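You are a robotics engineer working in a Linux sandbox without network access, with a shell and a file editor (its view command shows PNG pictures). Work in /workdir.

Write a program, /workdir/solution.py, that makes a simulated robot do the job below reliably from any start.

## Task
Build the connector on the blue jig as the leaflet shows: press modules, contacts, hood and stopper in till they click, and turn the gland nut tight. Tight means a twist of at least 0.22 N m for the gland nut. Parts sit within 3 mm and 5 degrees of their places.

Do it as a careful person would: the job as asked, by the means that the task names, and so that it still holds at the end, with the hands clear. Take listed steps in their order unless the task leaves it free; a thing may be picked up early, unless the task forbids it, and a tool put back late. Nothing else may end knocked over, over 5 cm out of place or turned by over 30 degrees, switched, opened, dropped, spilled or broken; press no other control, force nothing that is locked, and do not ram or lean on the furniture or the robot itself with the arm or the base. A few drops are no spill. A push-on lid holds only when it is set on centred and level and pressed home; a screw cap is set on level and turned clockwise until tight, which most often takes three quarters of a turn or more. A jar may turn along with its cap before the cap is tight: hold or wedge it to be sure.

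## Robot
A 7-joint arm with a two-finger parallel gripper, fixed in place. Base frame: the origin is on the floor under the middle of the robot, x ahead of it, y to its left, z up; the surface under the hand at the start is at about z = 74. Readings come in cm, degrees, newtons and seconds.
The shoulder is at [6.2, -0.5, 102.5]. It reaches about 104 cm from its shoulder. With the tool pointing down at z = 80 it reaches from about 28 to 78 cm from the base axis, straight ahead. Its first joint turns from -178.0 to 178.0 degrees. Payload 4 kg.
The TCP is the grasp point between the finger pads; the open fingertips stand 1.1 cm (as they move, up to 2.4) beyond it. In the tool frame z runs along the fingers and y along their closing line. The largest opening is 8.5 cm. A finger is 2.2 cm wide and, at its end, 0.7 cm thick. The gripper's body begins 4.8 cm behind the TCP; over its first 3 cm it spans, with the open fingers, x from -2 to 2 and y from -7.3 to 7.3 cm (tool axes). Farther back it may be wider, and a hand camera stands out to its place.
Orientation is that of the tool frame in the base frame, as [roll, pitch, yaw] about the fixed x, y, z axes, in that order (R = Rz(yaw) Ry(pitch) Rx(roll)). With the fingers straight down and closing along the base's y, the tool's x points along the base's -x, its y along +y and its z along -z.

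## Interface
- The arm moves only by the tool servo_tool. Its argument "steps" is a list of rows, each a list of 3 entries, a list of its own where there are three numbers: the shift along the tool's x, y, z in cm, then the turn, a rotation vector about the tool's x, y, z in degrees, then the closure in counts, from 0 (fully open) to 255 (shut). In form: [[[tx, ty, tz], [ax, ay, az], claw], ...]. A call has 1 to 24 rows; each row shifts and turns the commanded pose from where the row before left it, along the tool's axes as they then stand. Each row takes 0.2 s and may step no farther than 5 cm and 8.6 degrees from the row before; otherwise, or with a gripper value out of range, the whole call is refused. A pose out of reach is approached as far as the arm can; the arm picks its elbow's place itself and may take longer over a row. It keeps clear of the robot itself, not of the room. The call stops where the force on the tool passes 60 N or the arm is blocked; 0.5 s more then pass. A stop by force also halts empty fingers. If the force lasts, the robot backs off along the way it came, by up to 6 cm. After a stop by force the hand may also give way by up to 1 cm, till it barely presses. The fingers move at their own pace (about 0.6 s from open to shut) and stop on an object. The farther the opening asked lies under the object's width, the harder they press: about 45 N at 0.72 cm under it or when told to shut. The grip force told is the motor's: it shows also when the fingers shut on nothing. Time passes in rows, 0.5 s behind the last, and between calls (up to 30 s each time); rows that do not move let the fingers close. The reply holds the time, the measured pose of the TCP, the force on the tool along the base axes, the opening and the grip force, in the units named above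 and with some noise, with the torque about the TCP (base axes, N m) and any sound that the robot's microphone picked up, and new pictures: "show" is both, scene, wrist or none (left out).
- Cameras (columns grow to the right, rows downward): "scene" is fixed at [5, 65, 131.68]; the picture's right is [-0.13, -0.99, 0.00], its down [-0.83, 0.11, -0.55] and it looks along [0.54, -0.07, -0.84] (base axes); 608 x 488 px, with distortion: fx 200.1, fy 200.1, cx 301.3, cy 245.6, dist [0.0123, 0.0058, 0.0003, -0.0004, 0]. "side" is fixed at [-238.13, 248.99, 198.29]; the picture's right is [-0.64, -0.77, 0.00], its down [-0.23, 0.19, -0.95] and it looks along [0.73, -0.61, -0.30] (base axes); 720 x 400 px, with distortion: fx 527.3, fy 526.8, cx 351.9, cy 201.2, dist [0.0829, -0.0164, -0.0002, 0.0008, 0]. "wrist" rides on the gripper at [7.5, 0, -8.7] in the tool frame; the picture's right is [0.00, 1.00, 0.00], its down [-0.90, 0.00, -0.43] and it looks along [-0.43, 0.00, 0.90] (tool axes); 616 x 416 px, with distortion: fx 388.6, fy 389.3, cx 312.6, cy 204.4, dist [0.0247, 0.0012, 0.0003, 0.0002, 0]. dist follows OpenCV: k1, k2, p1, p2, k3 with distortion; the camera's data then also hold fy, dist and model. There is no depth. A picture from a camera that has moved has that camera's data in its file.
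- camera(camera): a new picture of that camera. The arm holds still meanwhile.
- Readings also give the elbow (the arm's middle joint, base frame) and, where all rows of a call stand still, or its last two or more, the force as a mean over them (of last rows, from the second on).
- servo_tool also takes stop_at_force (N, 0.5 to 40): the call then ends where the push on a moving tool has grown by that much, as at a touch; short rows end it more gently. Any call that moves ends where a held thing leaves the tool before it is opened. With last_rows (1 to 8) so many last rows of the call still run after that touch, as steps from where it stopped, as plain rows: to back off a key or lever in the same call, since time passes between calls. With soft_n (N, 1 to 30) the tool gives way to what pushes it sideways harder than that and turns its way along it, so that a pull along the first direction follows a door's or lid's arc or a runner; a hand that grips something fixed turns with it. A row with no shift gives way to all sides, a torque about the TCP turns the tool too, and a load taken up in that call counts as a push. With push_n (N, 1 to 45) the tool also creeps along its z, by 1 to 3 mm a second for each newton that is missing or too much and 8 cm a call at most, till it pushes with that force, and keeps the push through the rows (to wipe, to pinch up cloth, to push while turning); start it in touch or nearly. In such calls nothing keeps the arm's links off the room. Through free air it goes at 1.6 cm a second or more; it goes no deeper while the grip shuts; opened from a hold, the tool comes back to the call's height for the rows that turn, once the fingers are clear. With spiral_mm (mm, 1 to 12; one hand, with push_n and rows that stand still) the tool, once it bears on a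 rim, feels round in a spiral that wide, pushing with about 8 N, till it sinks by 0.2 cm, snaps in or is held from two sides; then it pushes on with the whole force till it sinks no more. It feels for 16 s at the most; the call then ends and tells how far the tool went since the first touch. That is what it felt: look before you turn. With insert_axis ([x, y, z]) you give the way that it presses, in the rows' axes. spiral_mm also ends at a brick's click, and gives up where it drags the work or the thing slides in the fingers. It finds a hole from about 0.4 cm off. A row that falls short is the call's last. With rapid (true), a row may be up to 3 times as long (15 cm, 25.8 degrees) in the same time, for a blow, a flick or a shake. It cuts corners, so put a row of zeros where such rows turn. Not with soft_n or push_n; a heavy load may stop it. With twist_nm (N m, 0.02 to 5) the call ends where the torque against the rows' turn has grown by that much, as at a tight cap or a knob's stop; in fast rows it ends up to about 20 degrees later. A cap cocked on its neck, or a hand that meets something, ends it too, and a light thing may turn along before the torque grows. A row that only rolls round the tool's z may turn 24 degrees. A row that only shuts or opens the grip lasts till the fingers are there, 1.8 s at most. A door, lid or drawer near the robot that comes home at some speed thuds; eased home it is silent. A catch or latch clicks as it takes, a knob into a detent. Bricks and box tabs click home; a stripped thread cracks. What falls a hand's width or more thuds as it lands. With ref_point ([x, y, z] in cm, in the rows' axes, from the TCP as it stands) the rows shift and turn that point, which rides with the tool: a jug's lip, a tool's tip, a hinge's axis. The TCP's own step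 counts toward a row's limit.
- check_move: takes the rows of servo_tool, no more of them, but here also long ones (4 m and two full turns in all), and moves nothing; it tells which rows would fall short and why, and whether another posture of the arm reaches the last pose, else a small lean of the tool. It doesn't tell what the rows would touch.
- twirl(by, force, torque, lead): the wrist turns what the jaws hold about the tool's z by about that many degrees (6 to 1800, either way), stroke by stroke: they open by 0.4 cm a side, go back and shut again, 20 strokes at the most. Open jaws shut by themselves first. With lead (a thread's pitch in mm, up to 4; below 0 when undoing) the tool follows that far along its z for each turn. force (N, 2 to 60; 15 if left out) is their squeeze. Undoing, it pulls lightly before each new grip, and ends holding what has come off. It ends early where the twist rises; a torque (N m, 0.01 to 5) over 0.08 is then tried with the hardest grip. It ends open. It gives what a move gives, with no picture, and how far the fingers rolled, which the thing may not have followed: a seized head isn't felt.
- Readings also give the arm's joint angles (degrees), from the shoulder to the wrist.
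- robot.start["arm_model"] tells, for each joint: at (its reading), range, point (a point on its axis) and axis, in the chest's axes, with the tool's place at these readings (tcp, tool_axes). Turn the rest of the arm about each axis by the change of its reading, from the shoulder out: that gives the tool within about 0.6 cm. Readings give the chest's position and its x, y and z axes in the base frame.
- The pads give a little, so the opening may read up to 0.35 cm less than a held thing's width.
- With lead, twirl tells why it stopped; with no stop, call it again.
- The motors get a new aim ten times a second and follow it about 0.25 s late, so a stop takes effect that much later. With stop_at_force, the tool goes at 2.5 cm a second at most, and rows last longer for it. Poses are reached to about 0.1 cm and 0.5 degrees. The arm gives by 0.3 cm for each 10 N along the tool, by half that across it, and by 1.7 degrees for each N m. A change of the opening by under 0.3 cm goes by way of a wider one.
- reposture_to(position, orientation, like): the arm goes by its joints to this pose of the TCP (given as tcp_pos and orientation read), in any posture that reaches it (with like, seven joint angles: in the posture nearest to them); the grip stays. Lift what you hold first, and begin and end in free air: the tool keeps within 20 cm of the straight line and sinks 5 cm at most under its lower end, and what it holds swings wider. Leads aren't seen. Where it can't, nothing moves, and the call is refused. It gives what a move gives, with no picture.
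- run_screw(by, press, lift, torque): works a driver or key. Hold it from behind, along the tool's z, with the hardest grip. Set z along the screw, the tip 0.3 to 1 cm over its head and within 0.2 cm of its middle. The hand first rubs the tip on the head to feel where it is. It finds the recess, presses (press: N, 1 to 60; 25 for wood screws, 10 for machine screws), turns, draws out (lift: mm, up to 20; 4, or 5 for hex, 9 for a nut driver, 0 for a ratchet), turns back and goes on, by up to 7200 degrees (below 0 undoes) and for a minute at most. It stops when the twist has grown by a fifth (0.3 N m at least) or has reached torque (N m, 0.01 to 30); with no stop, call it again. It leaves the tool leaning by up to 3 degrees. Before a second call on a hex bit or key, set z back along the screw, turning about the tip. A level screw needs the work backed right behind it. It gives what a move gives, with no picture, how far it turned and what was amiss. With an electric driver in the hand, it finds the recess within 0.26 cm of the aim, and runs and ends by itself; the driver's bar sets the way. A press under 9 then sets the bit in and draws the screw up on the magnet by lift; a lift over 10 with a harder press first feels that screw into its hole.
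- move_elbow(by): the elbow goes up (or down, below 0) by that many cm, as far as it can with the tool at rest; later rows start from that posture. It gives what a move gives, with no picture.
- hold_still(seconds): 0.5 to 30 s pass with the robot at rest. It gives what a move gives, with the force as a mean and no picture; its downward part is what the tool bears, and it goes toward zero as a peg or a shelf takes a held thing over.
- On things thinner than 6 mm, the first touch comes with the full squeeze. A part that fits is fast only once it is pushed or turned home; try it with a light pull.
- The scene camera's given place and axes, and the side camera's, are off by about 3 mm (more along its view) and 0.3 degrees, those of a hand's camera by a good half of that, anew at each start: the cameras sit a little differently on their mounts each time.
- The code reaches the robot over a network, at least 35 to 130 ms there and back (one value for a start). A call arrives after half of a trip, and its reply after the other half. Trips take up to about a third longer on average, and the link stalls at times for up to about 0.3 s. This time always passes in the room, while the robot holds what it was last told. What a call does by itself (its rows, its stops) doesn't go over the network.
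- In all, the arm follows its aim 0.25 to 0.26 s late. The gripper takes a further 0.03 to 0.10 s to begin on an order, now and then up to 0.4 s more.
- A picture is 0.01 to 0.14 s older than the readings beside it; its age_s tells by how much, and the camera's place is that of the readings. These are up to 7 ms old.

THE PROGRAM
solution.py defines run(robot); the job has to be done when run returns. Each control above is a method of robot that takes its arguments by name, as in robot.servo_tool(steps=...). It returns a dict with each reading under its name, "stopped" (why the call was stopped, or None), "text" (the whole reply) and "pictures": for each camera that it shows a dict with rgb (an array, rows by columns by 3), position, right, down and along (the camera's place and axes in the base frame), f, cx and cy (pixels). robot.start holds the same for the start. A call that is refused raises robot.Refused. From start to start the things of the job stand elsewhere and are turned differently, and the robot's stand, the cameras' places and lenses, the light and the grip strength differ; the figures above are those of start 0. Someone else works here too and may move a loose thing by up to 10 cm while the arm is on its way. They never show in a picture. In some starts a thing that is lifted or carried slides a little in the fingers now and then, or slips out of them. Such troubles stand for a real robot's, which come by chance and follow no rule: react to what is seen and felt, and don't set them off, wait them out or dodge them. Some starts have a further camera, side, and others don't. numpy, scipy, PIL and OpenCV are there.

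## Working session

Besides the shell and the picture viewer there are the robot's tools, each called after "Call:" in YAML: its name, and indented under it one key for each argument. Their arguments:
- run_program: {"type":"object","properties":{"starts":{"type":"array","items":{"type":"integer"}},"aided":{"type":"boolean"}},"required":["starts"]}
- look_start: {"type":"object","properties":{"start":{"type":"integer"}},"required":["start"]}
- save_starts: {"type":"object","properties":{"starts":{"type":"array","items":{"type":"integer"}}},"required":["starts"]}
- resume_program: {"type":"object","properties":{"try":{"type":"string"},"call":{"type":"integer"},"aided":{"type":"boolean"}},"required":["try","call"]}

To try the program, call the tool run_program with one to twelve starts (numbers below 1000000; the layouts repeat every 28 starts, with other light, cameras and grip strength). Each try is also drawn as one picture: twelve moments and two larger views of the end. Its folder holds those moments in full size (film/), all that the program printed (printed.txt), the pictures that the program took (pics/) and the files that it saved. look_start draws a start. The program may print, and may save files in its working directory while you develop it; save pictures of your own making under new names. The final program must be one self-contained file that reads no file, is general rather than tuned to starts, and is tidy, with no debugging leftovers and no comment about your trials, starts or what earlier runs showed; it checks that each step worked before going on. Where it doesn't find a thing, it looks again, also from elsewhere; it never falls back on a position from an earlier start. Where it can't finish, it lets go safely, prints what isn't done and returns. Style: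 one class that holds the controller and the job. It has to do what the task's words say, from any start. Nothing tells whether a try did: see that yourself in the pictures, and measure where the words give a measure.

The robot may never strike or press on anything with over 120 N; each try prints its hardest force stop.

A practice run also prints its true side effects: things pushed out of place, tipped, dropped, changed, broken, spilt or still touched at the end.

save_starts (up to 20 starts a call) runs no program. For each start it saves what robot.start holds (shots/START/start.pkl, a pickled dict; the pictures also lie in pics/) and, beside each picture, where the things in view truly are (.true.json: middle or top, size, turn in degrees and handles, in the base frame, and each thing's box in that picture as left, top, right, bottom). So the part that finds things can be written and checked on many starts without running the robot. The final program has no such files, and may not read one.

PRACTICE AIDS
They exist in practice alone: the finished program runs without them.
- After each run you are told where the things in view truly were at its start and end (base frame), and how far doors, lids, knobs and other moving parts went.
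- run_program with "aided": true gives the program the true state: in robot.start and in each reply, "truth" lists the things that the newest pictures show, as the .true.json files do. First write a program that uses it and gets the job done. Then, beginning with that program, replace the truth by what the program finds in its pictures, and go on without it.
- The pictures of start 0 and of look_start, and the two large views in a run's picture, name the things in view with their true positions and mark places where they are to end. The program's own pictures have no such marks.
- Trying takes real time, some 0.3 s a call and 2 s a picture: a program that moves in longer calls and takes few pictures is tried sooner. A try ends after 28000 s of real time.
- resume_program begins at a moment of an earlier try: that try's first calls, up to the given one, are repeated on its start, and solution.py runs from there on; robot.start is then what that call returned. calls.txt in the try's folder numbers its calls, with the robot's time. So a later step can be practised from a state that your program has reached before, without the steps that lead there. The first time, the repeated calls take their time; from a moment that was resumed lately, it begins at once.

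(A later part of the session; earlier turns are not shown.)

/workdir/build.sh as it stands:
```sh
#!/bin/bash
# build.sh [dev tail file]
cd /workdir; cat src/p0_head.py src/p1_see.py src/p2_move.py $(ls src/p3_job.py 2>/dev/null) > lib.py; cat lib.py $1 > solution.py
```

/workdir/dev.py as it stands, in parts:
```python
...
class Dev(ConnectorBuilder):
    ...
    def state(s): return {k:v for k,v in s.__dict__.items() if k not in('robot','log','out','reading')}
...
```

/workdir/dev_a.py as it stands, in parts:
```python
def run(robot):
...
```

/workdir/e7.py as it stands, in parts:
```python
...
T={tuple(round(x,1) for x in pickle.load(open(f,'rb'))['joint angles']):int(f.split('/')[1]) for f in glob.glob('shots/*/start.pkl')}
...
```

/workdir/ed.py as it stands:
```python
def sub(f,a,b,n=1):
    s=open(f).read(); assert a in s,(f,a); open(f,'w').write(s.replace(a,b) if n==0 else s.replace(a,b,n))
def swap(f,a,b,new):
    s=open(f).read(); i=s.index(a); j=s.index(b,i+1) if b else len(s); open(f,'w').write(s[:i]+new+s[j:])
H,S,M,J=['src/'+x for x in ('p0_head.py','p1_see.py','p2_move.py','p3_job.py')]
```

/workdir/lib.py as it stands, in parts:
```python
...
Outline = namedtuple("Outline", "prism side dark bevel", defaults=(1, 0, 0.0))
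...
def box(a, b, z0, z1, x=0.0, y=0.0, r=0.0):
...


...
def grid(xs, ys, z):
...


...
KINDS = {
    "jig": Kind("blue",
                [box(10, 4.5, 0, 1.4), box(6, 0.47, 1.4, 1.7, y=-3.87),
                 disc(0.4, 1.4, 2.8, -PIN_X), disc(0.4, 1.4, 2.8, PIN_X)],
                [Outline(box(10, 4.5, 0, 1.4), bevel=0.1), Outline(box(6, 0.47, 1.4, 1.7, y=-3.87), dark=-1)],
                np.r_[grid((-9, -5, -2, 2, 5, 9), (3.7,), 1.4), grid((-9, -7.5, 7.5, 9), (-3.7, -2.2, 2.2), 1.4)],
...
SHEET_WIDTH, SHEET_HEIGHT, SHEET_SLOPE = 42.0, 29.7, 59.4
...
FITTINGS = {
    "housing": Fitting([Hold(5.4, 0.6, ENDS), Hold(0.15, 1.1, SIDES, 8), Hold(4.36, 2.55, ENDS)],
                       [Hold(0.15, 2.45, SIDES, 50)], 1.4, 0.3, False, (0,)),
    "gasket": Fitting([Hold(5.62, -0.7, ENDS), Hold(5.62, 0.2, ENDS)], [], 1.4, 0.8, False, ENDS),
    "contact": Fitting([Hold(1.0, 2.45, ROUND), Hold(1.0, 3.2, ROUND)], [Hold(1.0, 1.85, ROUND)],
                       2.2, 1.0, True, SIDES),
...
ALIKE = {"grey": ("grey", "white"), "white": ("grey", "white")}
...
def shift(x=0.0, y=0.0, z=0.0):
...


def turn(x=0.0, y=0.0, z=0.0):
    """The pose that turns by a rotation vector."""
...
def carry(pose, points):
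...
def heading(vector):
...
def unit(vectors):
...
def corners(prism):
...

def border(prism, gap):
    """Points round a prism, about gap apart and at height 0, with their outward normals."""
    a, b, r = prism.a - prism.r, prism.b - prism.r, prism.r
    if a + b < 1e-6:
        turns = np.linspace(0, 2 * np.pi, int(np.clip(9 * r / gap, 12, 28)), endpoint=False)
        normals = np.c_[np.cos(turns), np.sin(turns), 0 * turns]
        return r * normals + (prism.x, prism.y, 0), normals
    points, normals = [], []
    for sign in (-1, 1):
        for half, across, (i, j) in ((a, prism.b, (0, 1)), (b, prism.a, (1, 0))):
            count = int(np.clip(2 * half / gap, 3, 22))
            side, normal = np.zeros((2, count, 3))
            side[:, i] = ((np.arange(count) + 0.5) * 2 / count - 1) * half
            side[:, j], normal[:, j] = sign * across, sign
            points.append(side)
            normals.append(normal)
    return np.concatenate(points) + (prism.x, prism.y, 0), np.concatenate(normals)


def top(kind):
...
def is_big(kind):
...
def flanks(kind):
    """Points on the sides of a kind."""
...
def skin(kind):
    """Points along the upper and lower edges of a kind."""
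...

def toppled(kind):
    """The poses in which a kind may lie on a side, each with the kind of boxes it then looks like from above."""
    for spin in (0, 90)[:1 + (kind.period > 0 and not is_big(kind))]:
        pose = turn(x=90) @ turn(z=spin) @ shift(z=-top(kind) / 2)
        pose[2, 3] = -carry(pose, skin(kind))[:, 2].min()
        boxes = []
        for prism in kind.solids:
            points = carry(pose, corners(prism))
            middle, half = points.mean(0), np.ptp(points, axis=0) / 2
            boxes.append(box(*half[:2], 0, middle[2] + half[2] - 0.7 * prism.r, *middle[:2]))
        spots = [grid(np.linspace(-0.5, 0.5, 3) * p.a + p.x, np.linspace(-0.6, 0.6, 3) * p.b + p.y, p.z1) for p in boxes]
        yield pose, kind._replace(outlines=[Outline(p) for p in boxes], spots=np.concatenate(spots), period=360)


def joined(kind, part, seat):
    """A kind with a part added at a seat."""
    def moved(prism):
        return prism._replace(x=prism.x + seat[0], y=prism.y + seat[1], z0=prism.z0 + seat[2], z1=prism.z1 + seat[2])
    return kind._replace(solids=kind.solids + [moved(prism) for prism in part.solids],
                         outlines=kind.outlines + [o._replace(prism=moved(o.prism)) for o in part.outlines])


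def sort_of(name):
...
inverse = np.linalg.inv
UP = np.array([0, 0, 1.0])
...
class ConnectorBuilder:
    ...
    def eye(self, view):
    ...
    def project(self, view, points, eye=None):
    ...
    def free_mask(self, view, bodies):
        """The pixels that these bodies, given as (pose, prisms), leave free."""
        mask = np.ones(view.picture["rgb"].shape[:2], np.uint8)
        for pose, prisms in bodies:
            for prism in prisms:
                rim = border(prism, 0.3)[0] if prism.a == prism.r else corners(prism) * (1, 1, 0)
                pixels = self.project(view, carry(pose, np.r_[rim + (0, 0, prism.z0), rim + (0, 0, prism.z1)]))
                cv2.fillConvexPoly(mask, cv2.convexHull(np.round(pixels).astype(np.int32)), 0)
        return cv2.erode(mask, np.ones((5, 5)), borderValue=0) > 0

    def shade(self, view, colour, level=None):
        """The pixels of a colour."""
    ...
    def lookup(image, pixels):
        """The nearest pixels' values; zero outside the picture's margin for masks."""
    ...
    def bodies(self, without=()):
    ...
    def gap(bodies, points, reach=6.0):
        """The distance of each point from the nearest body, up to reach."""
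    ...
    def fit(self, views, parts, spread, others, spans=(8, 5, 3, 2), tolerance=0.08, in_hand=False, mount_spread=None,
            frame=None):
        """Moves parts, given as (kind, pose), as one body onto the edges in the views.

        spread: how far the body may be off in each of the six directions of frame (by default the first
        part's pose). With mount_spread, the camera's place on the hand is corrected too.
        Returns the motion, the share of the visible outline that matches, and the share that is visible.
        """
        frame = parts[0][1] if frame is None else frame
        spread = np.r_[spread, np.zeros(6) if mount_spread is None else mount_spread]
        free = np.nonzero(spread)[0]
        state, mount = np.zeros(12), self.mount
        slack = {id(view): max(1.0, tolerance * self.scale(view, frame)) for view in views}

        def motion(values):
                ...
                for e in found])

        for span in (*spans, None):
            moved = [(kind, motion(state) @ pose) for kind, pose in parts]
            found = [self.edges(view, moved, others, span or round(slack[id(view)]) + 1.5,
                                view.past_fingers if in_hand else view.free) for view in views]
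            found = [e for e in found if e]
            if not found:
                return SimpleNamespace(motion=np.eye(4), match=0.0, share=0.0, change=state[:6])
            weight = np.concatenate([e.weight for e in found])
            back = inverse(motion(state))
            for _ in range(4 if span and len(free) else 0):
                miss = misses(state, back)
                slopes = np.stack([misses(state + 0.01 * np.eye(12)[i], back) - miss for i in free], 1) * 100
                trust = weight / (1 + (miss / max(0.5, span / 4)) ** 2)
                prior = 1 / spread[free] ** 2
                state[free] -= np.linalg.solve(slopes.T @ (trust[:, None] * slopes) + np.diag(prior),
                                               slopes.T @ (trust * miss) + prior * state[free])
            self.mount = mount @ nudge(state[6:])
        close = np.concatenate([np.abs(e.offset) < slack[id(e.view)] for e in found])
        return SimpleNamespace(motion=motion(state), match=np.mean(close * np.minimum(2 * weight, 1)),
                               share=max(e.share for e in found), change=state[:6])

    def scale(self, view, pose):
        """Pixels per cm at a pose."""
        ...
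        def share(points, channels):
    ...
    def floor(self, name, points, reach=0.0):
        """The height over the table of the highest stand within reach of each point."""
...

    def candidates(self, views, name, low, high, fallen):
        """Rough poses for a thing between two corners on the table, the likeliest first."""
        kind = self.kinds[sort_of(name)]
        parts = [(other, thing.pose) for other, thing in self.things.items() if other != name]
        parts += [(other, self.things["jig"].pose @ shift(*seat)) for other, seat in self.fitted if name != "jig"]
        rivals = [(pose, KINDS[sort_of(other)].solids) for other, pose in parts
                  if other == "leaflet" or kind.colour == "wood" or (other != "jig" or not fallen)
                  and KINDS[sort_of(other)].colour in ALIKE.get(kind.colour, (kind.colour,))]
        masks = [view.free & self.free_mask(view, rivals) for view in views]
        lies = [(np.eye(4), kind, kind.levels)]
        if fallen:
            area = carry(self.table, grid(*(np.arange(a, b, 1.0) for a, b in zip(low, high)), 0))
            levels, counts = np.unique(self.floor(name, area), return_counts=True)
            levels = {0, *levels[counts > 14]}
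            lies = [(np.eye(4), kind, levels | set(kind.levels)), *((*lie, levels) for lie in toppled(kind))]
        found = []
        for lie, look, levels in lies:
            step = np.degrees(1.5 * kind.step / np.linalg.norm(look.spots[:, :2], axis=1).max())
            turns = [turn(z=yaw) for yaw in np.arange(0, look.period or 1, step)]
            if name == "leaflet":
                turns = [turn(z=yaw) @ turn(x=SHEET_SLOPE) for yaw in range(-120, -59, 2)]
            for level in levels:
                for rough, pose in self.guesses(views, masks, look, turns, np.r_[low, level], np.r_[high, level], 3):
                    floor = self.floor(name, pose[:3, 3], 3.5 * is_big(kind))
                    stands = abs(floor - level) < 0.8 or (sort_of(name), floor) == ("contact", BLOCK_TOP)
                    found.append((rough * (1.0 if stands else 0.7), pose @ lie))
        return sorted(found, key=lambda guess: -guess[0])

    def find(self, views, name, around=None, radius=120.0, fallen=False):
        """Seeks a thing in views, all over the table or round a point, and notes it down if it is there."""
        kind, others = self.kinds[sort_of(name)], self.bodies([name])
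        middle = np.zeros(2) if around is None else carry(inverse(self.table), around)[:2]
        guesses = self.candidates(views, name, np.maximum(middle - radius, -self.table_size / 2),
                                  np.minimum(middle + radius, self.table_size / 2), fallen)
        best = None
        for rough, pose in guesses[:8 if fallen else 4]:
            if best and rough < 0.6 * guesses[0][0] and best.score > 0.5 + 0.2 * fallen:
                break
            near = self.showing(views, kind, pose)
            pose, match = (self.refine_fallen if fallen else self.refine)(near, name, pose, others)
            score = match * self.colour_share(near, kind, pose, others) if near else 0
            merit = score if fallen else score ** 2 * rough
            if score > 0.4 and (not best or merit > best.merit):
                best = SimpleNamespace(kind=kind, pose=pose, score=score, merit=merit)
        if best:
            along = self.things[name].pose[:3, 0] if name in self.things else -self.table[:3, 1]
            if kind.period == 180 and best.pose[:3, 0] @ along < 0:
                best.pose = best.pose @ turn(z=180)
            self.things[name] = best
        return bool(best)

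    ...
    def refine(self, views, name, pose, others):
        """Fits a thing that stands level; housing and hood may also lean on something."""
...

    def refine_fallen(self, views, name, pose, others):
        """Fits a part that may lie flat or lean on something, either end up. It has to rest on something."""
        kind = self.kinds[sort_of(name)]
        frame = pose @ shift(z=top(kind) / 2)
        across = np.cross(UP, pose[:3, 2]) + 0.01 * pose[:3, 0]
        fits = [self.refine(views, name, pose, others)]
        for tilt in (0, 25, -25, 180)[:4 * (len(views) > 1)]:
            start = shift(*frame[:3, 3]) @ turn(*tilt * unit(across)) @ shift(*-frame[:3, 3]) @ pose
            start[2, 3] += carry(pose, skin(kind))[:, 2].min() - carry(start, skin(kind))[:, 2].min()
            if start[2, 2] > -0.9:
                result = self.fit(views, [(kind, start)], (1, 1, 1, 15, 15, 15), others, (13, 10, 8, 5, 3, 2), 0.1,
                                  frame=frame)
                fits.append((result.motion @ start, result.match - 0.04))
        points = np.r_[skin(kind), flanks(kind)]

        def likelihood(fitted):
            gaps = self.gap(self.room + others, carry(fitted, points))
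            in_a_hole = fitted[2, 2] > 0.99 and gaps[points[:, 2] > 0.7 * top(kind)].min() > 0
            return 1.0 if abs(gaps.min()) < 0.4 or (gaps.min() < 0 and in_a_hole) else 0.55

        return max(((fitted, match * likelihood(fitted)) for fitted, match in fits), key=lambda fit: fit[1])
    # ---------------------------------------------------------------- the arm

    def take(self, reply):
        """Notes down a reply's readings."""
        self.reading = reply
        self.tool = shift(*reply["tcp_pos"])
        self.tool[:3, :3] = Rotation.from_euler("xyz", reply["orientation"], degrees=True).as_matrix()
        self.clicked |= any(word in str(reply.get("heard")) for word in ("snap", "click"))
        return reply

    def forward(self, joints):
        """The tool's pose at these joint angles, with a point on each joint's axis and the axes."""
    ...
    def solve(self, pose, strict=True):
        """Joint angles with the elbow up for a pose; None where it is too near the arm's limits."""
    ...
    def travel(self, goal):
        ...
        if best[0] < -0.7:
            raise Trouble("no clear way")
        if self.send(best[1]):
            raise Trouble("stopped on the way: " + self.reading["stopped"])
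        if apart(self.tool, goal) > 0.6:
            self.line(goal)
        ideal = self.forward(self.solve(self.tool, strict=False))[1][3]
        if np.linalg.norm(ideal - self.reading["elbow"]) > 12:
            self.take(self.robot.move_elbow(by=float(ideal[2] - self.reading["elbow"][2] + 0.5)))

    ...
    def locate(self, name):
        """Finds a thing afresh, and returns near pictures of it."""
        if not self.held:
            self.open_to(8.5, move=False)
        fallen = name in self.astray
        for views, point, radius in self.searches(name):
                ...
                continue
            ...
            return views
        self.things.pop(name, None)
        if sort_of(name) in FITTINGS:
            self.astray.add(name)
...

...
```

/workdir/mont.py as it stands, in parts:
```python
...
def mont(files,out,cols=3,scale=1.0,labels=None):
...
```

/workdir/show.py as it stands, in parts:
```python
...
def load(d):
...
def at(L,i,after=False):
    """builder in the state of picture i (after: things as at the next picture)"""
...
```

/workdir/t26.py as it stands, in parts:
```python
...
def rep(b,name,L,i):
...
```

```bash
cd /workdir && python - <<'E'
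from show import *
ims=[];lab=[]
for r,I in (('029_start8',(15,16,17,18,19,20)),('029_start6',(9,10,11)),('029_start13',(9,10,11))):
    L=load('runs/'+r)
    for i in I:
        b,v=at(L,i); T=[t for t in L[i]['truth'] if t['name']=='connector housing']
        if not T: continue
        c=b.project(v,np.array(T[0]['centre'],float)); s=b.scale(v,shift(*T[0]['centre']))
        R=int(10*s); im=cv2.getRectSubPix(L[i]['pic']['rgb'][...,::-1].copy(),(2*R,2*R),(float(c[0]),float(c[1])))
        im=np.uint8(np.clip((cv2.resize(im,(460,460),interpolation=cv2.INTER_CUBIC)/255.)**0.6*290,0,255))
        ims.append(im); lab.append(f"{r[4:]} {i} yaw {T[0]['yaw']:.0f} cam {heading(b.eye(v)[:3,3]-T[0]['centre'])-T[0]['yaw']:.0f}")
mont(ims,'tmp/a.png',4,1,lab)
E
```

```text
(no output)
```

View /workdir/tmp/a.png

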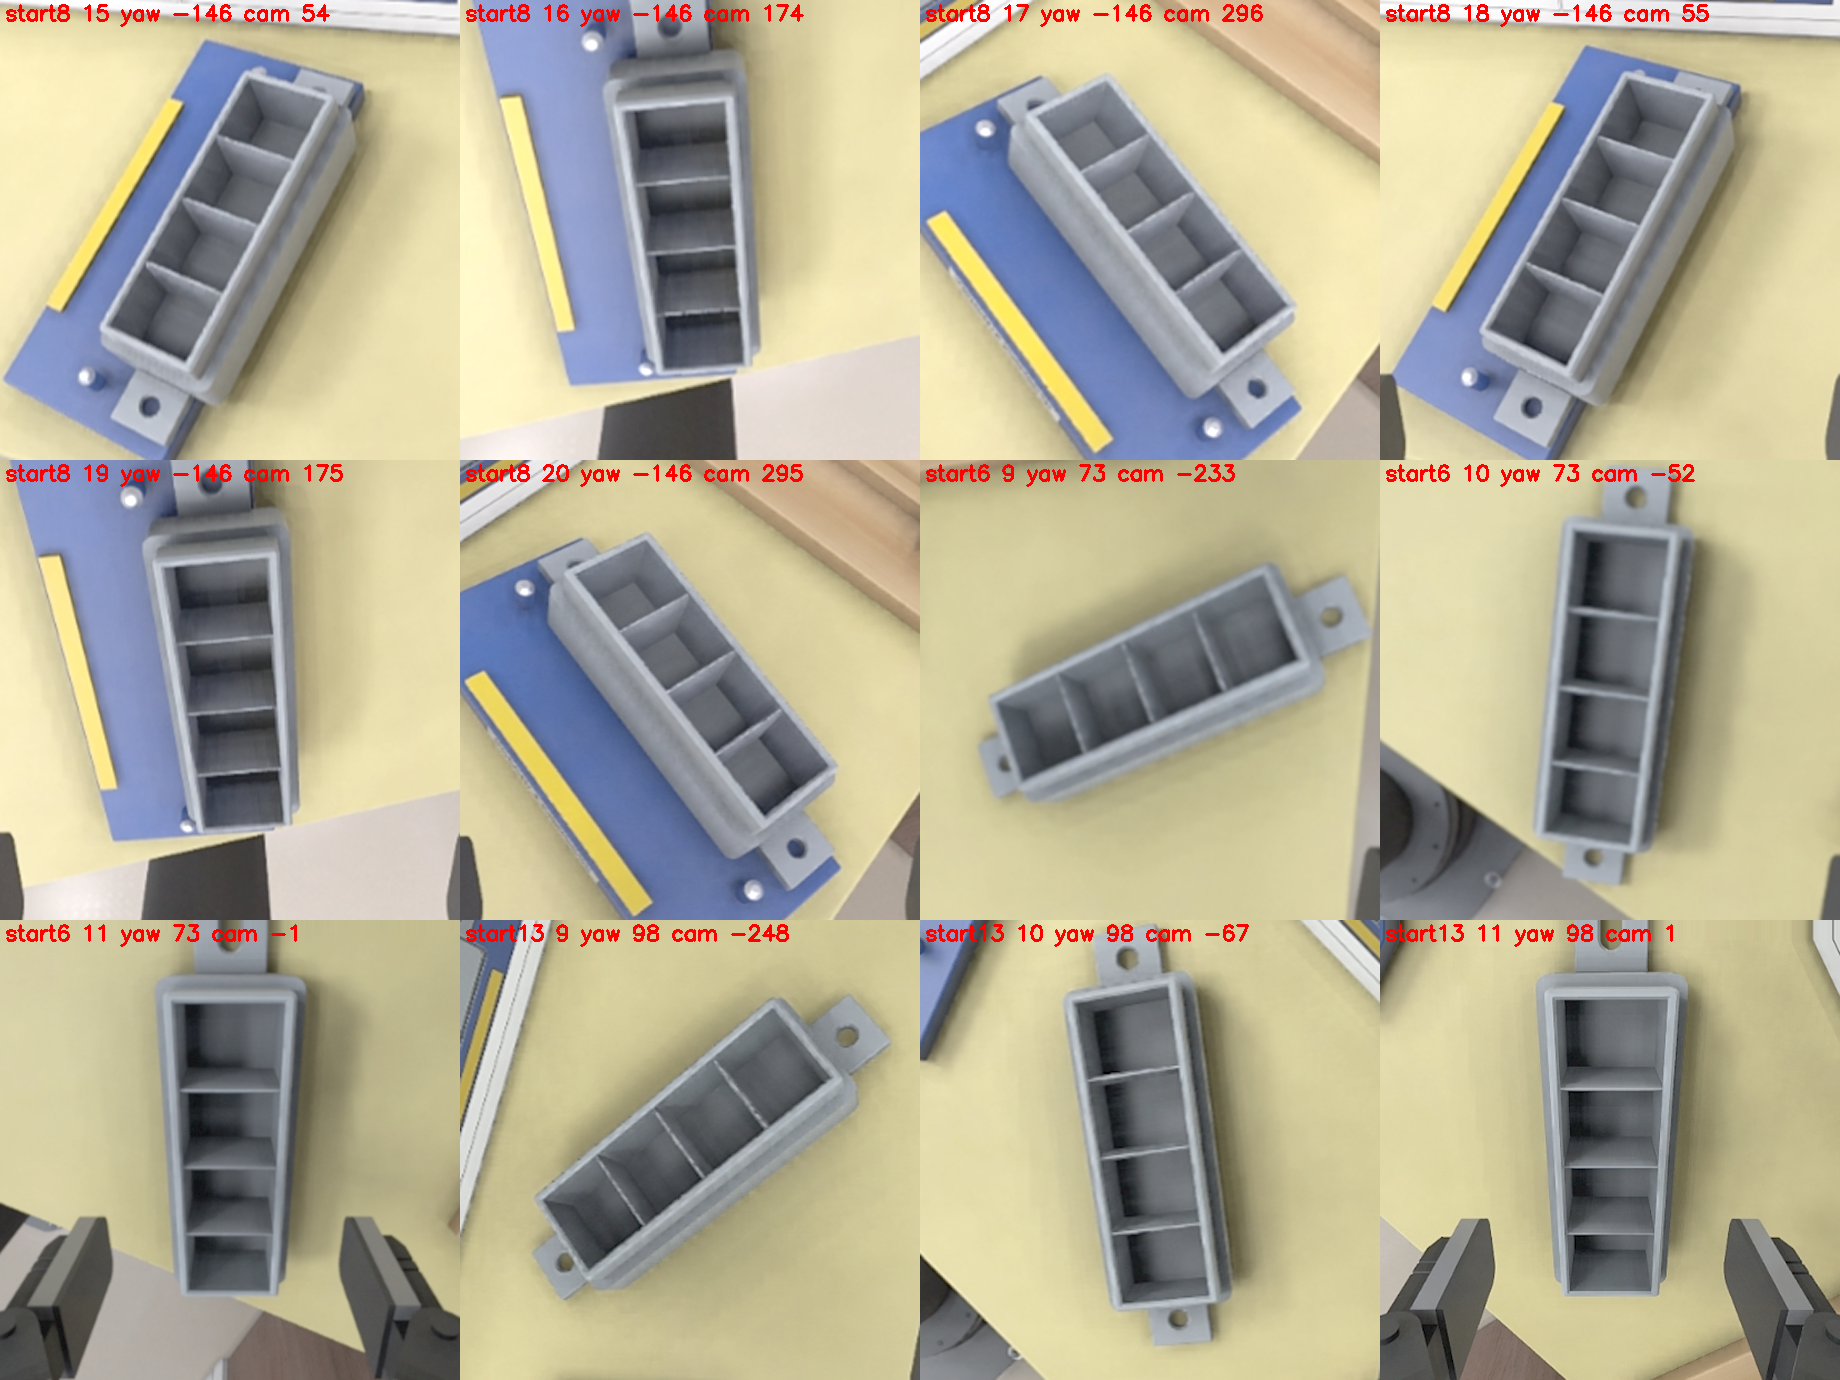

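```bash
cd /workdir && cp -r src src_029 && python - <<'E'
exec(open('ed.py').read())
# bar outline: top only, any colour change
sub(H,"Outline(box(6, 0.47, 1.4, 1.7, y=-3.87), dark=-1)]","Outline(box(6, 0.47, 1.7, 1.7, y=-3.87))]")
swap(H,"def toppled(kind):","def joined(",'''def toppled(kind):
    """The pose in which a kind lies on its long side, and the kind of boxes that it then looks like from above."""
    pose = turn(x=90) @ shift(z=-top(kind) / 2)
    pose[2, 3] = -carry(pose, skin(kind))[:, 2].min()
    boxes = []
    for prism in kind.solids:
        points = carry(pose, corners(prism))
        middle, half = points.mean(0), np.ptp(points, axis=0) / 2
        boxes.append(box(*half[:2], 0, middle[2] + half[2] - 0.7 * prism.r, *middle[:2]))
    spots = [grid(np.linspace(-0.5, 0.5, 3) * p.a + p.x, np.linspace(-0.6, 0.6, 3) * p.b + p.y, p.z1) for p in boxes]
    return pose, kind._replace(outlines=[Outline(p) for p in boxes], spots=np.concatenate(spots), period=360)


def attitudes(kind):
    """Poses of a kind, turned every way about its middle."""
    return [turn(z=bearing) @ turn(y=tilt) @ turn(z=spin) @ shift(z=-top(kind) / 2)
            for tilt in range(0, 181, 18)
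            for bearing in np.linspace(0, 360, 1 + int(19.9 * np.sin(np.radians(tilt))), endpoint=False)
            for spin in np.arange(0, kind.period or 1, 22.5)]


''')
sub(H,'''def border(prism, gap):''','''def hull(prism):
    """Points that span a prism."""
    if prism.a != prism.r:
        return corners(prism)
    rim = border(prism, 0.3)[0]
    return np.r_[rim + (0, 0, prism.z0), rim + (0, 0, prism.z1)]


def border(prism, gap):''')
sub(S,'''                rim = border(prism, 0.3)[0] if prism.a == prism.r else corners(prism) * (1, 1, 0)
                pixels = self.project(view, carry(pose, np.r_[rim + (0, 0, prism.z0), rim + (0, 0, prism.z1)]))
''','''                pixels = self.project(view, carry(pose, hull(prism)))
''')
sub(S,"return SimpleNamespace(motion=np.eye(4), match=0.0, share=0.0, change=state[:6])","return SimpleNamespace(motion=np.eye(4), match=0.0, count=0, share=0.0, change=state[:6])")
sub(S,"match=np.mean(close * np.minimum(2 * weight, 1)),\n","match=np.mean(close * np.minimum(2 * weight, 1)), count=len(close),\n")
sub(S,"Returns the motion, the share of the visible outline that matches, and the share that is visible.","Returns the motion, the share of the visible outline that matches, and its count of points and its share.")
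swap(S,"    def candidates(self","    def find(self",'''    def known_parts(self, name):
        """All that is known but this thing, with the assembly part by part, as (kind, pose), the lowest first."""
        parts = [(other, thing.pose) for other, thing in self.things.items() if other != name]
        parts += [(other, self.things["jig"].pose @ shift(*seat)) for other, seat in self.fitted if name != "jig"]
        return sorted(((KINDS[sort_of(other)], pose) for other, pose in parts), key=lambda part: part[1][2, 3])

    def candidates(self, views, name, low, high, fallen):
        """Rough poses for a thing that rests level between two corners on the table, with their scores."""
        kind = self.kinds[sort_of(name)]
        alike = ("paper", *ALIKE.get(kind.colour, (kind.colour,)))
        rivals = [(pose, other.solids) for other, pose in self.known_parts(name)
                  if other.colour in alike or kind.colour == "wood"]
        masks = [view.free & self.free_mask(view, rivals) for view in views]
        lies = [(np.eye(4), kind, kind.levels)]
        if fallen:
            area = carry(self.table, grid(*(np.arange(a, b, 1.0) for a, b in zip(low, high)), 0))
            levels, counts = np.unique(self.floor(name, area), return_counts=True)
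            levels = {0, *levels[counts > 14]}
            lies = [(np.eye(4), kind, levels | set(kind.levels)), (*toppled(kind), levels)][:1 + (name != "gasket")]
        found = []
        for lie, look, levels in lies:
            step = np.degrees(1.5 * kind.step / np.linalg.norm(look.spots[:, :2], axis=1).max())
            turns = [turn(z=yaw) for yaw in np.arange(0, look.period or 1, step)]
            if name == "leaflet":
                turns = [turn(z=yaw) @ turn(x=SHEET_SLOPE) for yaw in range(-120, -59, 2)]
            for level in levels:
                for rough, pose in self.guesses(views, masks, look, turns, np.r_[low, level], np.r_[high, level], 3):
                    stands = abs(self.floor(name, pose[:3, 3], 3.5 * is_big(kind)) - level) < 0.8
                    found.append((rough * (1.0 if stands else 0.7), pose @ lie))
        return found

    def evidence(self, view, name):
        """A map of a picture: 1 for a part's colour where nothing known accounts for it, below 0 for other colours."""
        colour = KINDS[sort_of(name)].colour
        alike = np.zeros(view.free.shape)
        for other, pose in self.known_parts(name):
            alike[~self.free_mask(view, [(pose, other.solids)])] = other.colour in ("paper", *ALIKE.get(colour, (colour,)))
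        return np.float32(view.free * np.where(self.shade(view, colour), 1 - alike, -0.4))

    def tumbled(self, views, name, low, high):
        """Rough poses for a small part that may lie any way on anything, by its silhouettes, with their scores."""
        kind, maps = KINDS[sort_of(name)], [self.evidence(view, name) for view in views]
        spans = [np.arange(a, b, 0.4) for a, b in zip((*low, 0.4), (*high, top(self.kinds["jig"]) + 7))]
        points = carry(self.table, np.stack(np.meshgrid(*spans), -1).reshape(-1, 3))
        middle, size = shift(*points.mean(0)), max(prism.a for prism in kind.solids)
        density = sum(self.lookup(cv2.GaussianBlur(shown, (0, 0), 0.5 * size * self.scale(view, middle)) * view.free,
                                  self.project(view, points)) for view, shown in zip(views, maps))
        points, density = points[density > 0.25], density[density > 0.25]
        if not len(points):
            return []
        density[self.gap(self.room + self.bodies([name]), points) > 0.7 * top(kind)] = 0
        density[self.gap(self.room + self.bodies([name, "jig"]), points) < -0.3] = 0
        found = []
        for _ in range(4):
            if density.max() > 0:
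                point = points[density.argmax()]
                found += self.silhouettes(views, maps, kind, point)
                density[np.linalg.norm(points - point, axis=1) < top(kind)] = 0
        return found

    def silhouettes(self, views, maps, kind, point):
        """The few poses of a kind near a point whose silhouettes best cover the evidence, with their scores."""
        line = np.linspace(-0.4, 0.4, 13) * top(kind)
        places = point + np.concatenate([grid(line, line, z) for z in line])
        poses, hulls = attitudes(kind), [hull(prism) for prism in kind.solids]
        scores = np.zeros((len(poses), len(places)))
        for view, shown in zip(views, maps):
            middle, scale = self.project(view, point), self.scale(view, shift(*point))
            if self.lookup(view.free, middle):
                half = int(0.5 * scale * top(kind)) + 2
                patch = cv2.getRectSubPix(shown, (8 * half, 8 * half), tuple(middle))
                patch = cv2.resize(patch, None, fx=0.5, fy=0.5, interpolation=cv2.INTER_AREA) / scale ** 2
                pixels = (self.project(view, places) - middle) / 2 + half
                for score, pose in zip(scores, poses):
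                    shape = np.zeros((2 * half, 2 * half), np.float32)
                    for points in hulls:
                        drawn = (self.project(view, point + carry(pose, points)) - middle) / 2 + half - 0.5
                        cv2.fillConvexPoly(shape, cv2.convexHull(np.int32(16 * drawn)), 1, shift=4)
                    score += self.lookup(cv2.matchTemplate(np.float32(patch), shape, cv2.TM_CCORR), pixels)
        best = []
        for k in np.argsort(-scores.max(1)):
            pose = shift(*places[scores[k].argmax()]) @ poses[k]
            likeness = [np.abs(np.diag(pose[:3, :3].T @ other[:3, :3]))[0 if kind.period else 2:] for _, other in best]
            if len(best) < 4 and scores[k].max() > 0 and all(cosines.min() < 0.9 for cosines in likeness):
                best.append((scores[k].max(), pose))
        return best

''')
sub(S,'''        guesses = self.candidates(views, name, np.maximum(middle - radius, -self.table_size / 2),
                                  np.minimum(middle + radius, self.table_size / 2), fallen)
''','''        bounds = np.maximum(middle - radius, -self.table_size / 2), np.minimum(middle + radius, self.table_size / 2)
        guesses = self.tumbled(views, name, *bounds) if fallen and not is_big(kind) \\
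            else self.candidates(views, name, *bounds, fallen)
        guesses.sort(key=lambda guess: -guess[0])
''')
sub(S,"guesses[:8 if fallen else 4]","guesses[:10 if fallen else 4]")
swap(S,"    def refine_fallen(self",None,'''    def refine_fallen(self, views, name, pose, others):
        """Fits a part that may lie flat or lean on something, either end up. It has to rest on something."""
        kind = self.kinds[sort_of(name)]
        to_middle, points = shift(z=top(kind) / 2), np.r_[skin(kind), flanks(kind)]

        def settle(start, spread=(1, 1, 1, 15, 15, 15), spans=(13, 10, 8, 5, 3, 2)):
            result = self.fit(views, [(kind, start)], spread, others, spans, 0.1, frame=start @ to_middle)
            result.pose = result.motion @ start
            return result

        def likelihood(fitted):
            floats = self.gap(self.room + others, carry(fitted, points)).min() > 0.4
            inner = carry(fitted, points[points[:, 2] > (0.7 * top(kind) if fitted[2, 2] > 0.98 else -1)])
            hollow = ["jig"] * (not is_big(kind) and len(self.fitted) > 0)
            sunk = self.gap(self.room + self.bodies([name, *hollow]), inner).min() < -0.4
            return 0.55 if floats or sunk else 1.0

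        fits = [self.refine(views, name, pose, others)]
        across, middle = unit(np.cross(UP, pose[:3, 2]) + 0.01 * pose[:3, 0]), (pose @ to_middle)[:3, 3]
        for tilt in (0, 25, -25)[:(len(views) > 1) * (3 if is_big(kind) else 1)]:
            start = shift(*middle) @ turn(*tilt * across) @ shift(*-middle) @ pose
            start[2, 3] += carry(pose, points)[:, 2].min() - carry(start, points)[:, 2].min()
            result = settle(start)
            fits.append((result.pose, result.match - 0.04))
        pose, match = max(fits, key=lambda fit: fit[1] * likelihood(fit[0]))
        if len(views) > 1 and name != "gasket":
            ends = [settle(start, (0.2, 0.2, 0.2, 1, 1, 1), (4, 3, 2))
                    for start in (pose, pose @ to_middle @ turn(x=180) @ inverse(to_middle))]
            if ends[1].count * (ends[1].match - 0.35) > ends[0].count * (ends[0].match - 0.35):
                pose, match = ends[1].pose, ends[1].match - 0.04
        return pose, match * likelihood(pose)
''')
sub(J,'''        self.things.pop(name, None)
        if sort_of(name) in FITTINGS:''','''        if sort_of(name) in FITTINGS:''')
sub(M,"self.take(self.robot.move_elbow(by=float(ideal[2] - self.reading[\"elbow\"][2] + 0.5)))","self.take(self.robot.move_elbow(by=float(min(ideal[2] - self.reading[\"elbow\"][2] + 0.5, 35))))")
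E
./build.sh; cat t26.py; cat t27.py; grep -v ' pic ' runs/029_start16/trace.txt | sed -n '/CK contact/,$p' | cut -c1-170 | head -30
```

```text
from show import *
import time
def rep(b,name,L,i):
    t=b.things.get(name)
    if not t: return 'none'
    c=carry(t.pose,UP*top(t.kind)/2); T=[x for l in L[max(0,i-3):i+1] for x in l['truth'] if TN.get(x['name'])==sort_of(name)]
    x=min(T,key=lambda x:np.linalg.norm(c-x['centre'])) if T else None
    return f"score {t.score:.2f} c {c.round(2)} z-axis {t.pose[:3,2].round(2)} tilt {np.degrees(np.arccos(t.pose[2,2])):.0f} truth {x and (x['centre'],x['yaw'],x['tilt'])}"
if __name__=='__main__':
  for d,idx,name,p in (('runs/027_start8',(20,21),'housing',(39.4,33.7,76)),('runs/027_start8',(22,23),'housing',(39.4,33.7,76)),('runs/027_start8',(24,25,26,27,28),'housing',None),('runs/028_start21',(45,46,47),'contact 3',(38,9.5,76)),('runs/028_start21',(46,47),'contact 3',(38,9.5,76)),('runs/028_start21',(48,49,50,51,52),'contact 3',None)):
    L=load(d); views=[at(L,i)[1] for i in idx]; b,_=at(L,idx[-1]); b.astray=set(); b.things.pop(name,None)
    b.kinds={**KINDS,'jig':b.kinds['jig']}
    t=time.time(); r=b.find(views,name,None if p is None else np.array(p),120 if p is None else 15,True)
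    print(d,idx,r,f'{time.time()-t:.0f}s',rep(b,name,L,idx[-1]))
from show import *
import glob,collections,sys
R=collections.defaultdict(list)
def err(name,t,truth):
    c=carry(t.pose,UP*top(KINDS[sort_of(name)])/2); T=[x for x in truth if TN.get(x['name'])==sort_of(name)]
    if not T: return None
    x=min(T,key=lambda x:np.linalg.norm(c-x['centre'])); return c-x['centre']
for d in sorted(glob.glob('runs/028_start*'))[int(sys.argv[1])::2]:
    L=load(d)
    for i,l in enumerate(L):
        if 'pick<' in l['tag']:
            b,v=at(L,i); name=min((n for n in b.things if sort_of(n)==l['tag'].split()[0]),key=lambda n:np.linalg.norm((b.things[n].pose-b.tool)[:2,3]))
            f=b.fit; res=[]; b.fit=lambda *a,**k:(res.append(f(*a,**k)),res[-1])[1]
            ok=b.track(name,[v]); t=b.things[name]; e=err(name,t,l['truth']); cs=b.colour_share([v],t.kind,t.pose,b.bodies([name]))
            if ok and e is not None: R[sort_of(name)].append((res[0].match,cs,np.hypot(*e[:2])))
            elif not ok: print(d,i,name,'False',round(res[0].match,2),round(cs,2),None if e is None else e.round(2))
        if 'lies_on' in l['tag']:
            b,v=at(L,i); name=l['tag'].split()[0]
            f=b.fit; res=[]; b.fit=lambda *a,**k:(res.append(f(*a,**k)),res[-1])[1]
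            ok=b.lies_on(name,(0,0,1.4 if name=='housing' else 3.8),v)
            if name=='gasket' or not ok: print(d,name,ok,round(res[-1].match,2),res[-1].change.round(2))
for n,r in R.items(): r=np.array(r); print(n,len(r),'match',r[:,0].min().round(2),np.median(r[:,0]).round(2),'colour',r[:,1].min().round(2),'err',np.median(r[:,2]).round(2),r[:,2].max().round(2))
== CK contact call 66 t=167.0 cpu=65
  #67 servo 21  p[11.5, 52.52, 91.35] f[-0.4, -0.2, 0.3] tq-0.02 w8.46 j3 -4.2 j7 -129.5   
  #69 servo 24  p[20.12, 57.98, 91.83] f[-1.8, -0.4, -0.6] tq0.02 w8.46 j3 -50.8 j7 31.8   
  #70 servo 3  p[19.9, 59.3, 93.36] f[-0.9, -0.6, 0.0] tq0.01 w8.46 j3 -56.7 j7 49.2   
  #71 move_ 0 {'by': 6.515234264632767} p[19.88, 59.32, 93.36] f[0.2, -0.3, 0.1] tq-0.01 w8.46 j3 -17.4 j7 67.0   
 find block True 0.92 [16.37 59.29 75.33]
 plan contact 5 (1.0, 2.45) yaw 30 lean 0 roll 0 slant 0 cost 0.08 cpu 0
  #73 servo 12  p[16.58, 55.59, 83.77] f[0.5, 1.2, 0.6] tq-0.02 w2.36 j3 4.1 j7 2.7   
 track contact 5 True m0.85 s0.61 [ 0.03 -0.04  0.    0.    0.    0.  ] [16.7  55.58 76.68] err [-0.   -0.02 -0.02] yaw -0.0 tilt 0.0/0
  #75 servo 2  p[16.9, 55.51, 81.79] f[0.4, 0.2, -1.1] tq-0.02 w2.36 j3 3.7 j7 3.1   
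  #76 servo 1  p[16.8, 55.6, 81.83] f[-0.2, 0.0, -0.3] tq0.02 w2.36 j3 3.8 j7 3.0   
  #77 servo 7 {'stop_at_force': 6} p[16.69, 55.59, 79.35] f[-0.1, -0.2, -0.1] tq0.02 w2.36 j3 3.5 j7 2.9   
  #78 servo 1  p[16.69, 55.59, 79.36] f[-0.4, 0.4, 0.2] tq-0.02 w0.97 j3 3.5 j7 2.9   
  #79 servo 3  p[16.66, 55.56, 82.89] f[-0.2, -0.9, -0.5] tq0.0 w0.97 j3 3.4 j7 2.6   
 INJECT ('tilt', 0, 30, 0)
  #80 servo 22  p[7.39, 43.49, 79.72] f[0.3, 0.6, 0.3] tq-0.03 w0.01 j3 44.8 j7 -36.5 stopped in row 22: the held thing left the tool thud 
 TROUBLE stopped on the way: stopped in row 22: the held thing left the tool; the commanded pose is now the measured one
  #81 servo 1  p[7.39, 43.49, 79.71] f[-0.8, 0.2, 0.9] tq-0.01 w1.7 j3 44.8 j7 -36.5   
  #82 servo 6  p[7.25, 43.54, 84.82] f[0.5, 0.7, -0.8] tq-0.01 w1.7 j3 56.0 j7 -36.6   
== CK contact call 82 t=206.0 cpu=71
  #83 servo 24  p[12.61, 28.33, 87.27] f[0.2, 0.6, 0.3] tq-0.02 w8.5 j3 44.4 j7 95.0   
  #84 servo 6  p[18.68, 34.81, 92.52] f[-0.3, 1.0, -1.5] tq-0.01 w8.5 j3 36.8 j7 135.5   
  #86 servo 15  p[8.77, 51.68, 96.39] f[0.8, 0.2, 0.2] tq-0.02 w8.5 j3 52.7 j7 22.9   
  #87 move_ 0 {'by': 4.180433876735464} p[8.74, 51.69, 96.41] f[0.3, -0.1, -0.4] tq-0.02 w8.5 j3 12.1 j7 5.2   
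  #89 servo 15  p[-3.03, 36.3, 92.39] f[-0.1, -0.5, -0.7] tq-0.02 w8.5 j3 -60.3 j7 -141.6   
  #90 move_ 0 {'by': 6.717938038202959} p[-3.02, 36.3, 92.39] f[0.0, 0.0, 0.9] tq-0.01 w8.5 j3 -60.4 j7 -141.4   
 find contact 5 True 0.49 [ 4.33 40.62 74.48] err [-0.07  0.02 -0.02] yaw -0.0 tilt 90.0/90
  #92 servo 24  p[5.02, 15.62, 85.27] f[-0.3, 0.6, 1.0] tq0.02 w8.5 j3 -85.1 j7 -71.9   
  #93 servo 12  p[17.47, 25.52, 87.55] f[0.3, 0.1, 0.4] tq0.0 w8.5 j3 -107.9 j7 -42.8   
  #94 servo 8  p[11.47, 34.42, 83.36] f[-0.1, -0.6, 0.2] tq-0.04 w8.5 j3 -110.6 j7 -8.7   
```

```bash
cd /workdir && cat > t28.py <<'E'
# offline: replay all fallen finds of given runs. python t28.py run...
from t26 import *
import sys,re
from multiprocessing import Pool
def jobs(d):
    L=load(d); out=[]; i=0
    while i<len(L):
        g=L[i]['tag'].split()[1]
        if g=='look_at<look_round' and i+2<len(L): idx=[i,i+1,i+2]
        elif g=='overlook<sweep' and L[i]['tag'][0]!=' ':
            idx=[i]
            while idx[-1]+1<len(L) and L[idx[-1]+1]['tag']==L[i]['tag'] and len(idx)<5: idx.append(idx[-1]+1)
        else: i+=1; continue
        out.append((d,idx,g)); i=idx[-1]+1
    return out
def one(a):
    d,idx,g=a; L=load(d); views=[at(L,i)[1] for i in idx]; b,_=at(L,idx[-1]); sort=L[idx[0]]['tag'].split()[0]
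    names=[n for n in b.astray if sort_of(n)==sort]
    if not names: return ''
    name=names[0]; p=None
    if 'round' in g:
        A=0;B=0
        for v in views:
            e=b.eye(v); n=e[:3,:3]@turn(x=0)[:3,2]; Pm=np.eye(3)-np.outer(n,n); A=A+Pm; B=B+Pm@e[:3,3]
        p=np.linalg.solve(A,B)
    b.things.pop(name,None); t=time.process_time(); r=b.find(views,name,p,120 if p is None else 15,True)
    return f"{d[5:]} {idx[0]} {g[-5:]} {name} {time.process_time()-t:.0f}s {rep(b,name,L,idx[-1])}"
if __name__=='__main__':
    n=int(sys.argv[1]); J=[j for d in sys.argv[2:] for j in jobs(d)[:n]]
    with Pool(os.cpu_count()) as P:
        for r in P.imap(one,J):
            if r: print(r,flush=True)
E
nproc; export OMP_NUM_THREADS=1 OPENBLAS_NUM_THREADS=1; timeout 550 python t28.py 3 runs/029_start{21,20,19,14,12,17,16,8}
```

```text
2Traceback (most recent call last):
  File "/workdir/t28.py", line 29, in <module>
    n=int(sys.argv[1]); J=[j for d in sys.argv[2:] for j in jobs(d)[:n]]
                                                            ~~~~^^^
  File "/workdir/t28.py", line 8, in jobs
    g=L[i]['tag'].split()[1]
      ~~~~~~~~~~~~~~~~~~~^^^
IndexError: list index out of range
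```

```bash
cd /workdir && sed -i "s/g=L\[i\]\['tag'\].split()\[1\]/g=L[i]['tag'].split()[-1]/" t28.py; export OMP_NUM_THREADS=1 OPENBLAS_NUM_THREADS=1; timeout 550 python t28.py 3 runs/029_start{21,20,19,14,12,17,16,8}
```

```text
029_start21 18 round orange 24s score 0.82 c [47.91  7.94 80.84] z-axis [ 0.65 -0.38  0.66] tilt 49 truth ([47.9, 7.9, 80.8], -163.0, 49)
029_start21 21 sweep orange 15s score 0.96 c [48.01  7.9  80.93] z-axis [ 0.63 -0.35  0.69] tilt 46 truth ([47.9, 7.9, 80.8], -163.0, 49)
029_start21 26 round orange 37s score 0.86 c [47.89  7.93 80.83] z-axis [ 0.65 -0.38  0.66] tilt 49 truth ([47.9, 7.9, 80.8], -163.0, 49)
029_start20 22 round contact 6 8s none
029_start20 25 sweep contact 6 2s none
029_start20 37 sweep contact 6 1s none
029_start19 22 round contact 6 12s score 0.58 c [44.75  5.29 80.99] z-axis [-0.92 -0.4   0.  ] tilt 90 truth ([44.7, 5.3, 81.1], -66.0, 90)
029_start19 25 sweep contact 6 15s score 0.52 c [44.7   5.54 81.36] z-axis [ 0.89  0.45 -0.03] tilt 92 truth ([44.7, 5.3, 81.1], -66.0, 90)
029_start19 30 round contact 6 12s score 0.62 c [44.78  5.29 80.99] z-axis [-0.91 -0.41  0.  ] tilt 90 truth ([44.7, 5.3, 81.1], -66.0, 90)
029_start14 18 round orange 10s score 0.77 c [47.55  6.73 76.14] z-axis [ 0.02 -0.01 -1.  ] tilt 179 truth ([47.5, 6.8, 76.3], -80.0, 180)
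029_start14 21 round orange 13s score 0.73 c [47.46  6.79 76.27] z-axis [ 0.  0. -1.] tilt 180 truth ([47.5, 6.8, 76.3], -80.0, 180)
029_start14 24 sweep orange 8s none
029_start12 17 round orange 9s score 0.98 c [19.06 50.71 76.28] z-axis [0. 0. 1.] tilt 0 truth ([19.1, 50.7, 76.3], 71.0, 0)
029_start12 20 round orange 13s score 0.96 c [19.05 50.72 76.28] z-axis [0. 0. 1.] tilt 0 truth ([19.1, 50.7, 76.3], 71.0, 0)
029_start17 21 round contact 5 9s none
029_start17 24 round contact 5 9s none
029_start16 21 round contact 5 15s score 0.45 c [ 4.49 40.62 74.09] z-axis [-0.76 -0.65  0.  ] tilt 90 truth ([4.4, 40.6, 74.5], -49.0, 90)
029_start8 15 round housing 62s score 0.92 c [47.19 22.27 77.29] z-axis [0. 0. 1.] tilt 0 truth ([47.2, 22.3, 77.3], -146.0, 0)
029_start8 18 round housing 60s score 0.93 c [47.22 22.25 77.29] z-axis [0. 0. 1.] tilt 0 truth ([47.2, 22.3, 77.3], -146.0, 0)
```

```bash
cd /workdir && cat > t29.py <<'E'
from show import *
ims=[];lab=[]
for r,I,c in (('029_start20',(22,23,24),(20,22.7,76.2)),('029_start17',(21,22,23),None),('029_start16',(21,22,23),(4.4,40.6,74.5)),('029_start19',(22,23,24),(44.7,5.3,81.1))):
    L=load('runs/'+r)
    for i in I:
        b,v=at(L,i); name=[n for n in b.astray][0]
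        if c is None: c=b.things[name].pose[:3,3]+(0,0,3)
        q=b.project(v,np.array(c,float)); R=45
        cut=lambda im:cv2.resize(cv2.getRectSubPix(im,(2*R,2*R),(float(q[0]),float(q[1]))),(300,300),interpolation=cv2.INTER_CUBIC)
        e=b.evidence(v,name); ims+= [cut(v.picture['rgb'][...,::-1].copy()),cut(np.uint8(np.dstack([(e+0.4)*180]*3)))]; lab+=[f'{r[4:]} {i}','']
mont(ims,'tmp/a.png',6,1,lab)
E
python t29.py
```

```text
(no output)
```

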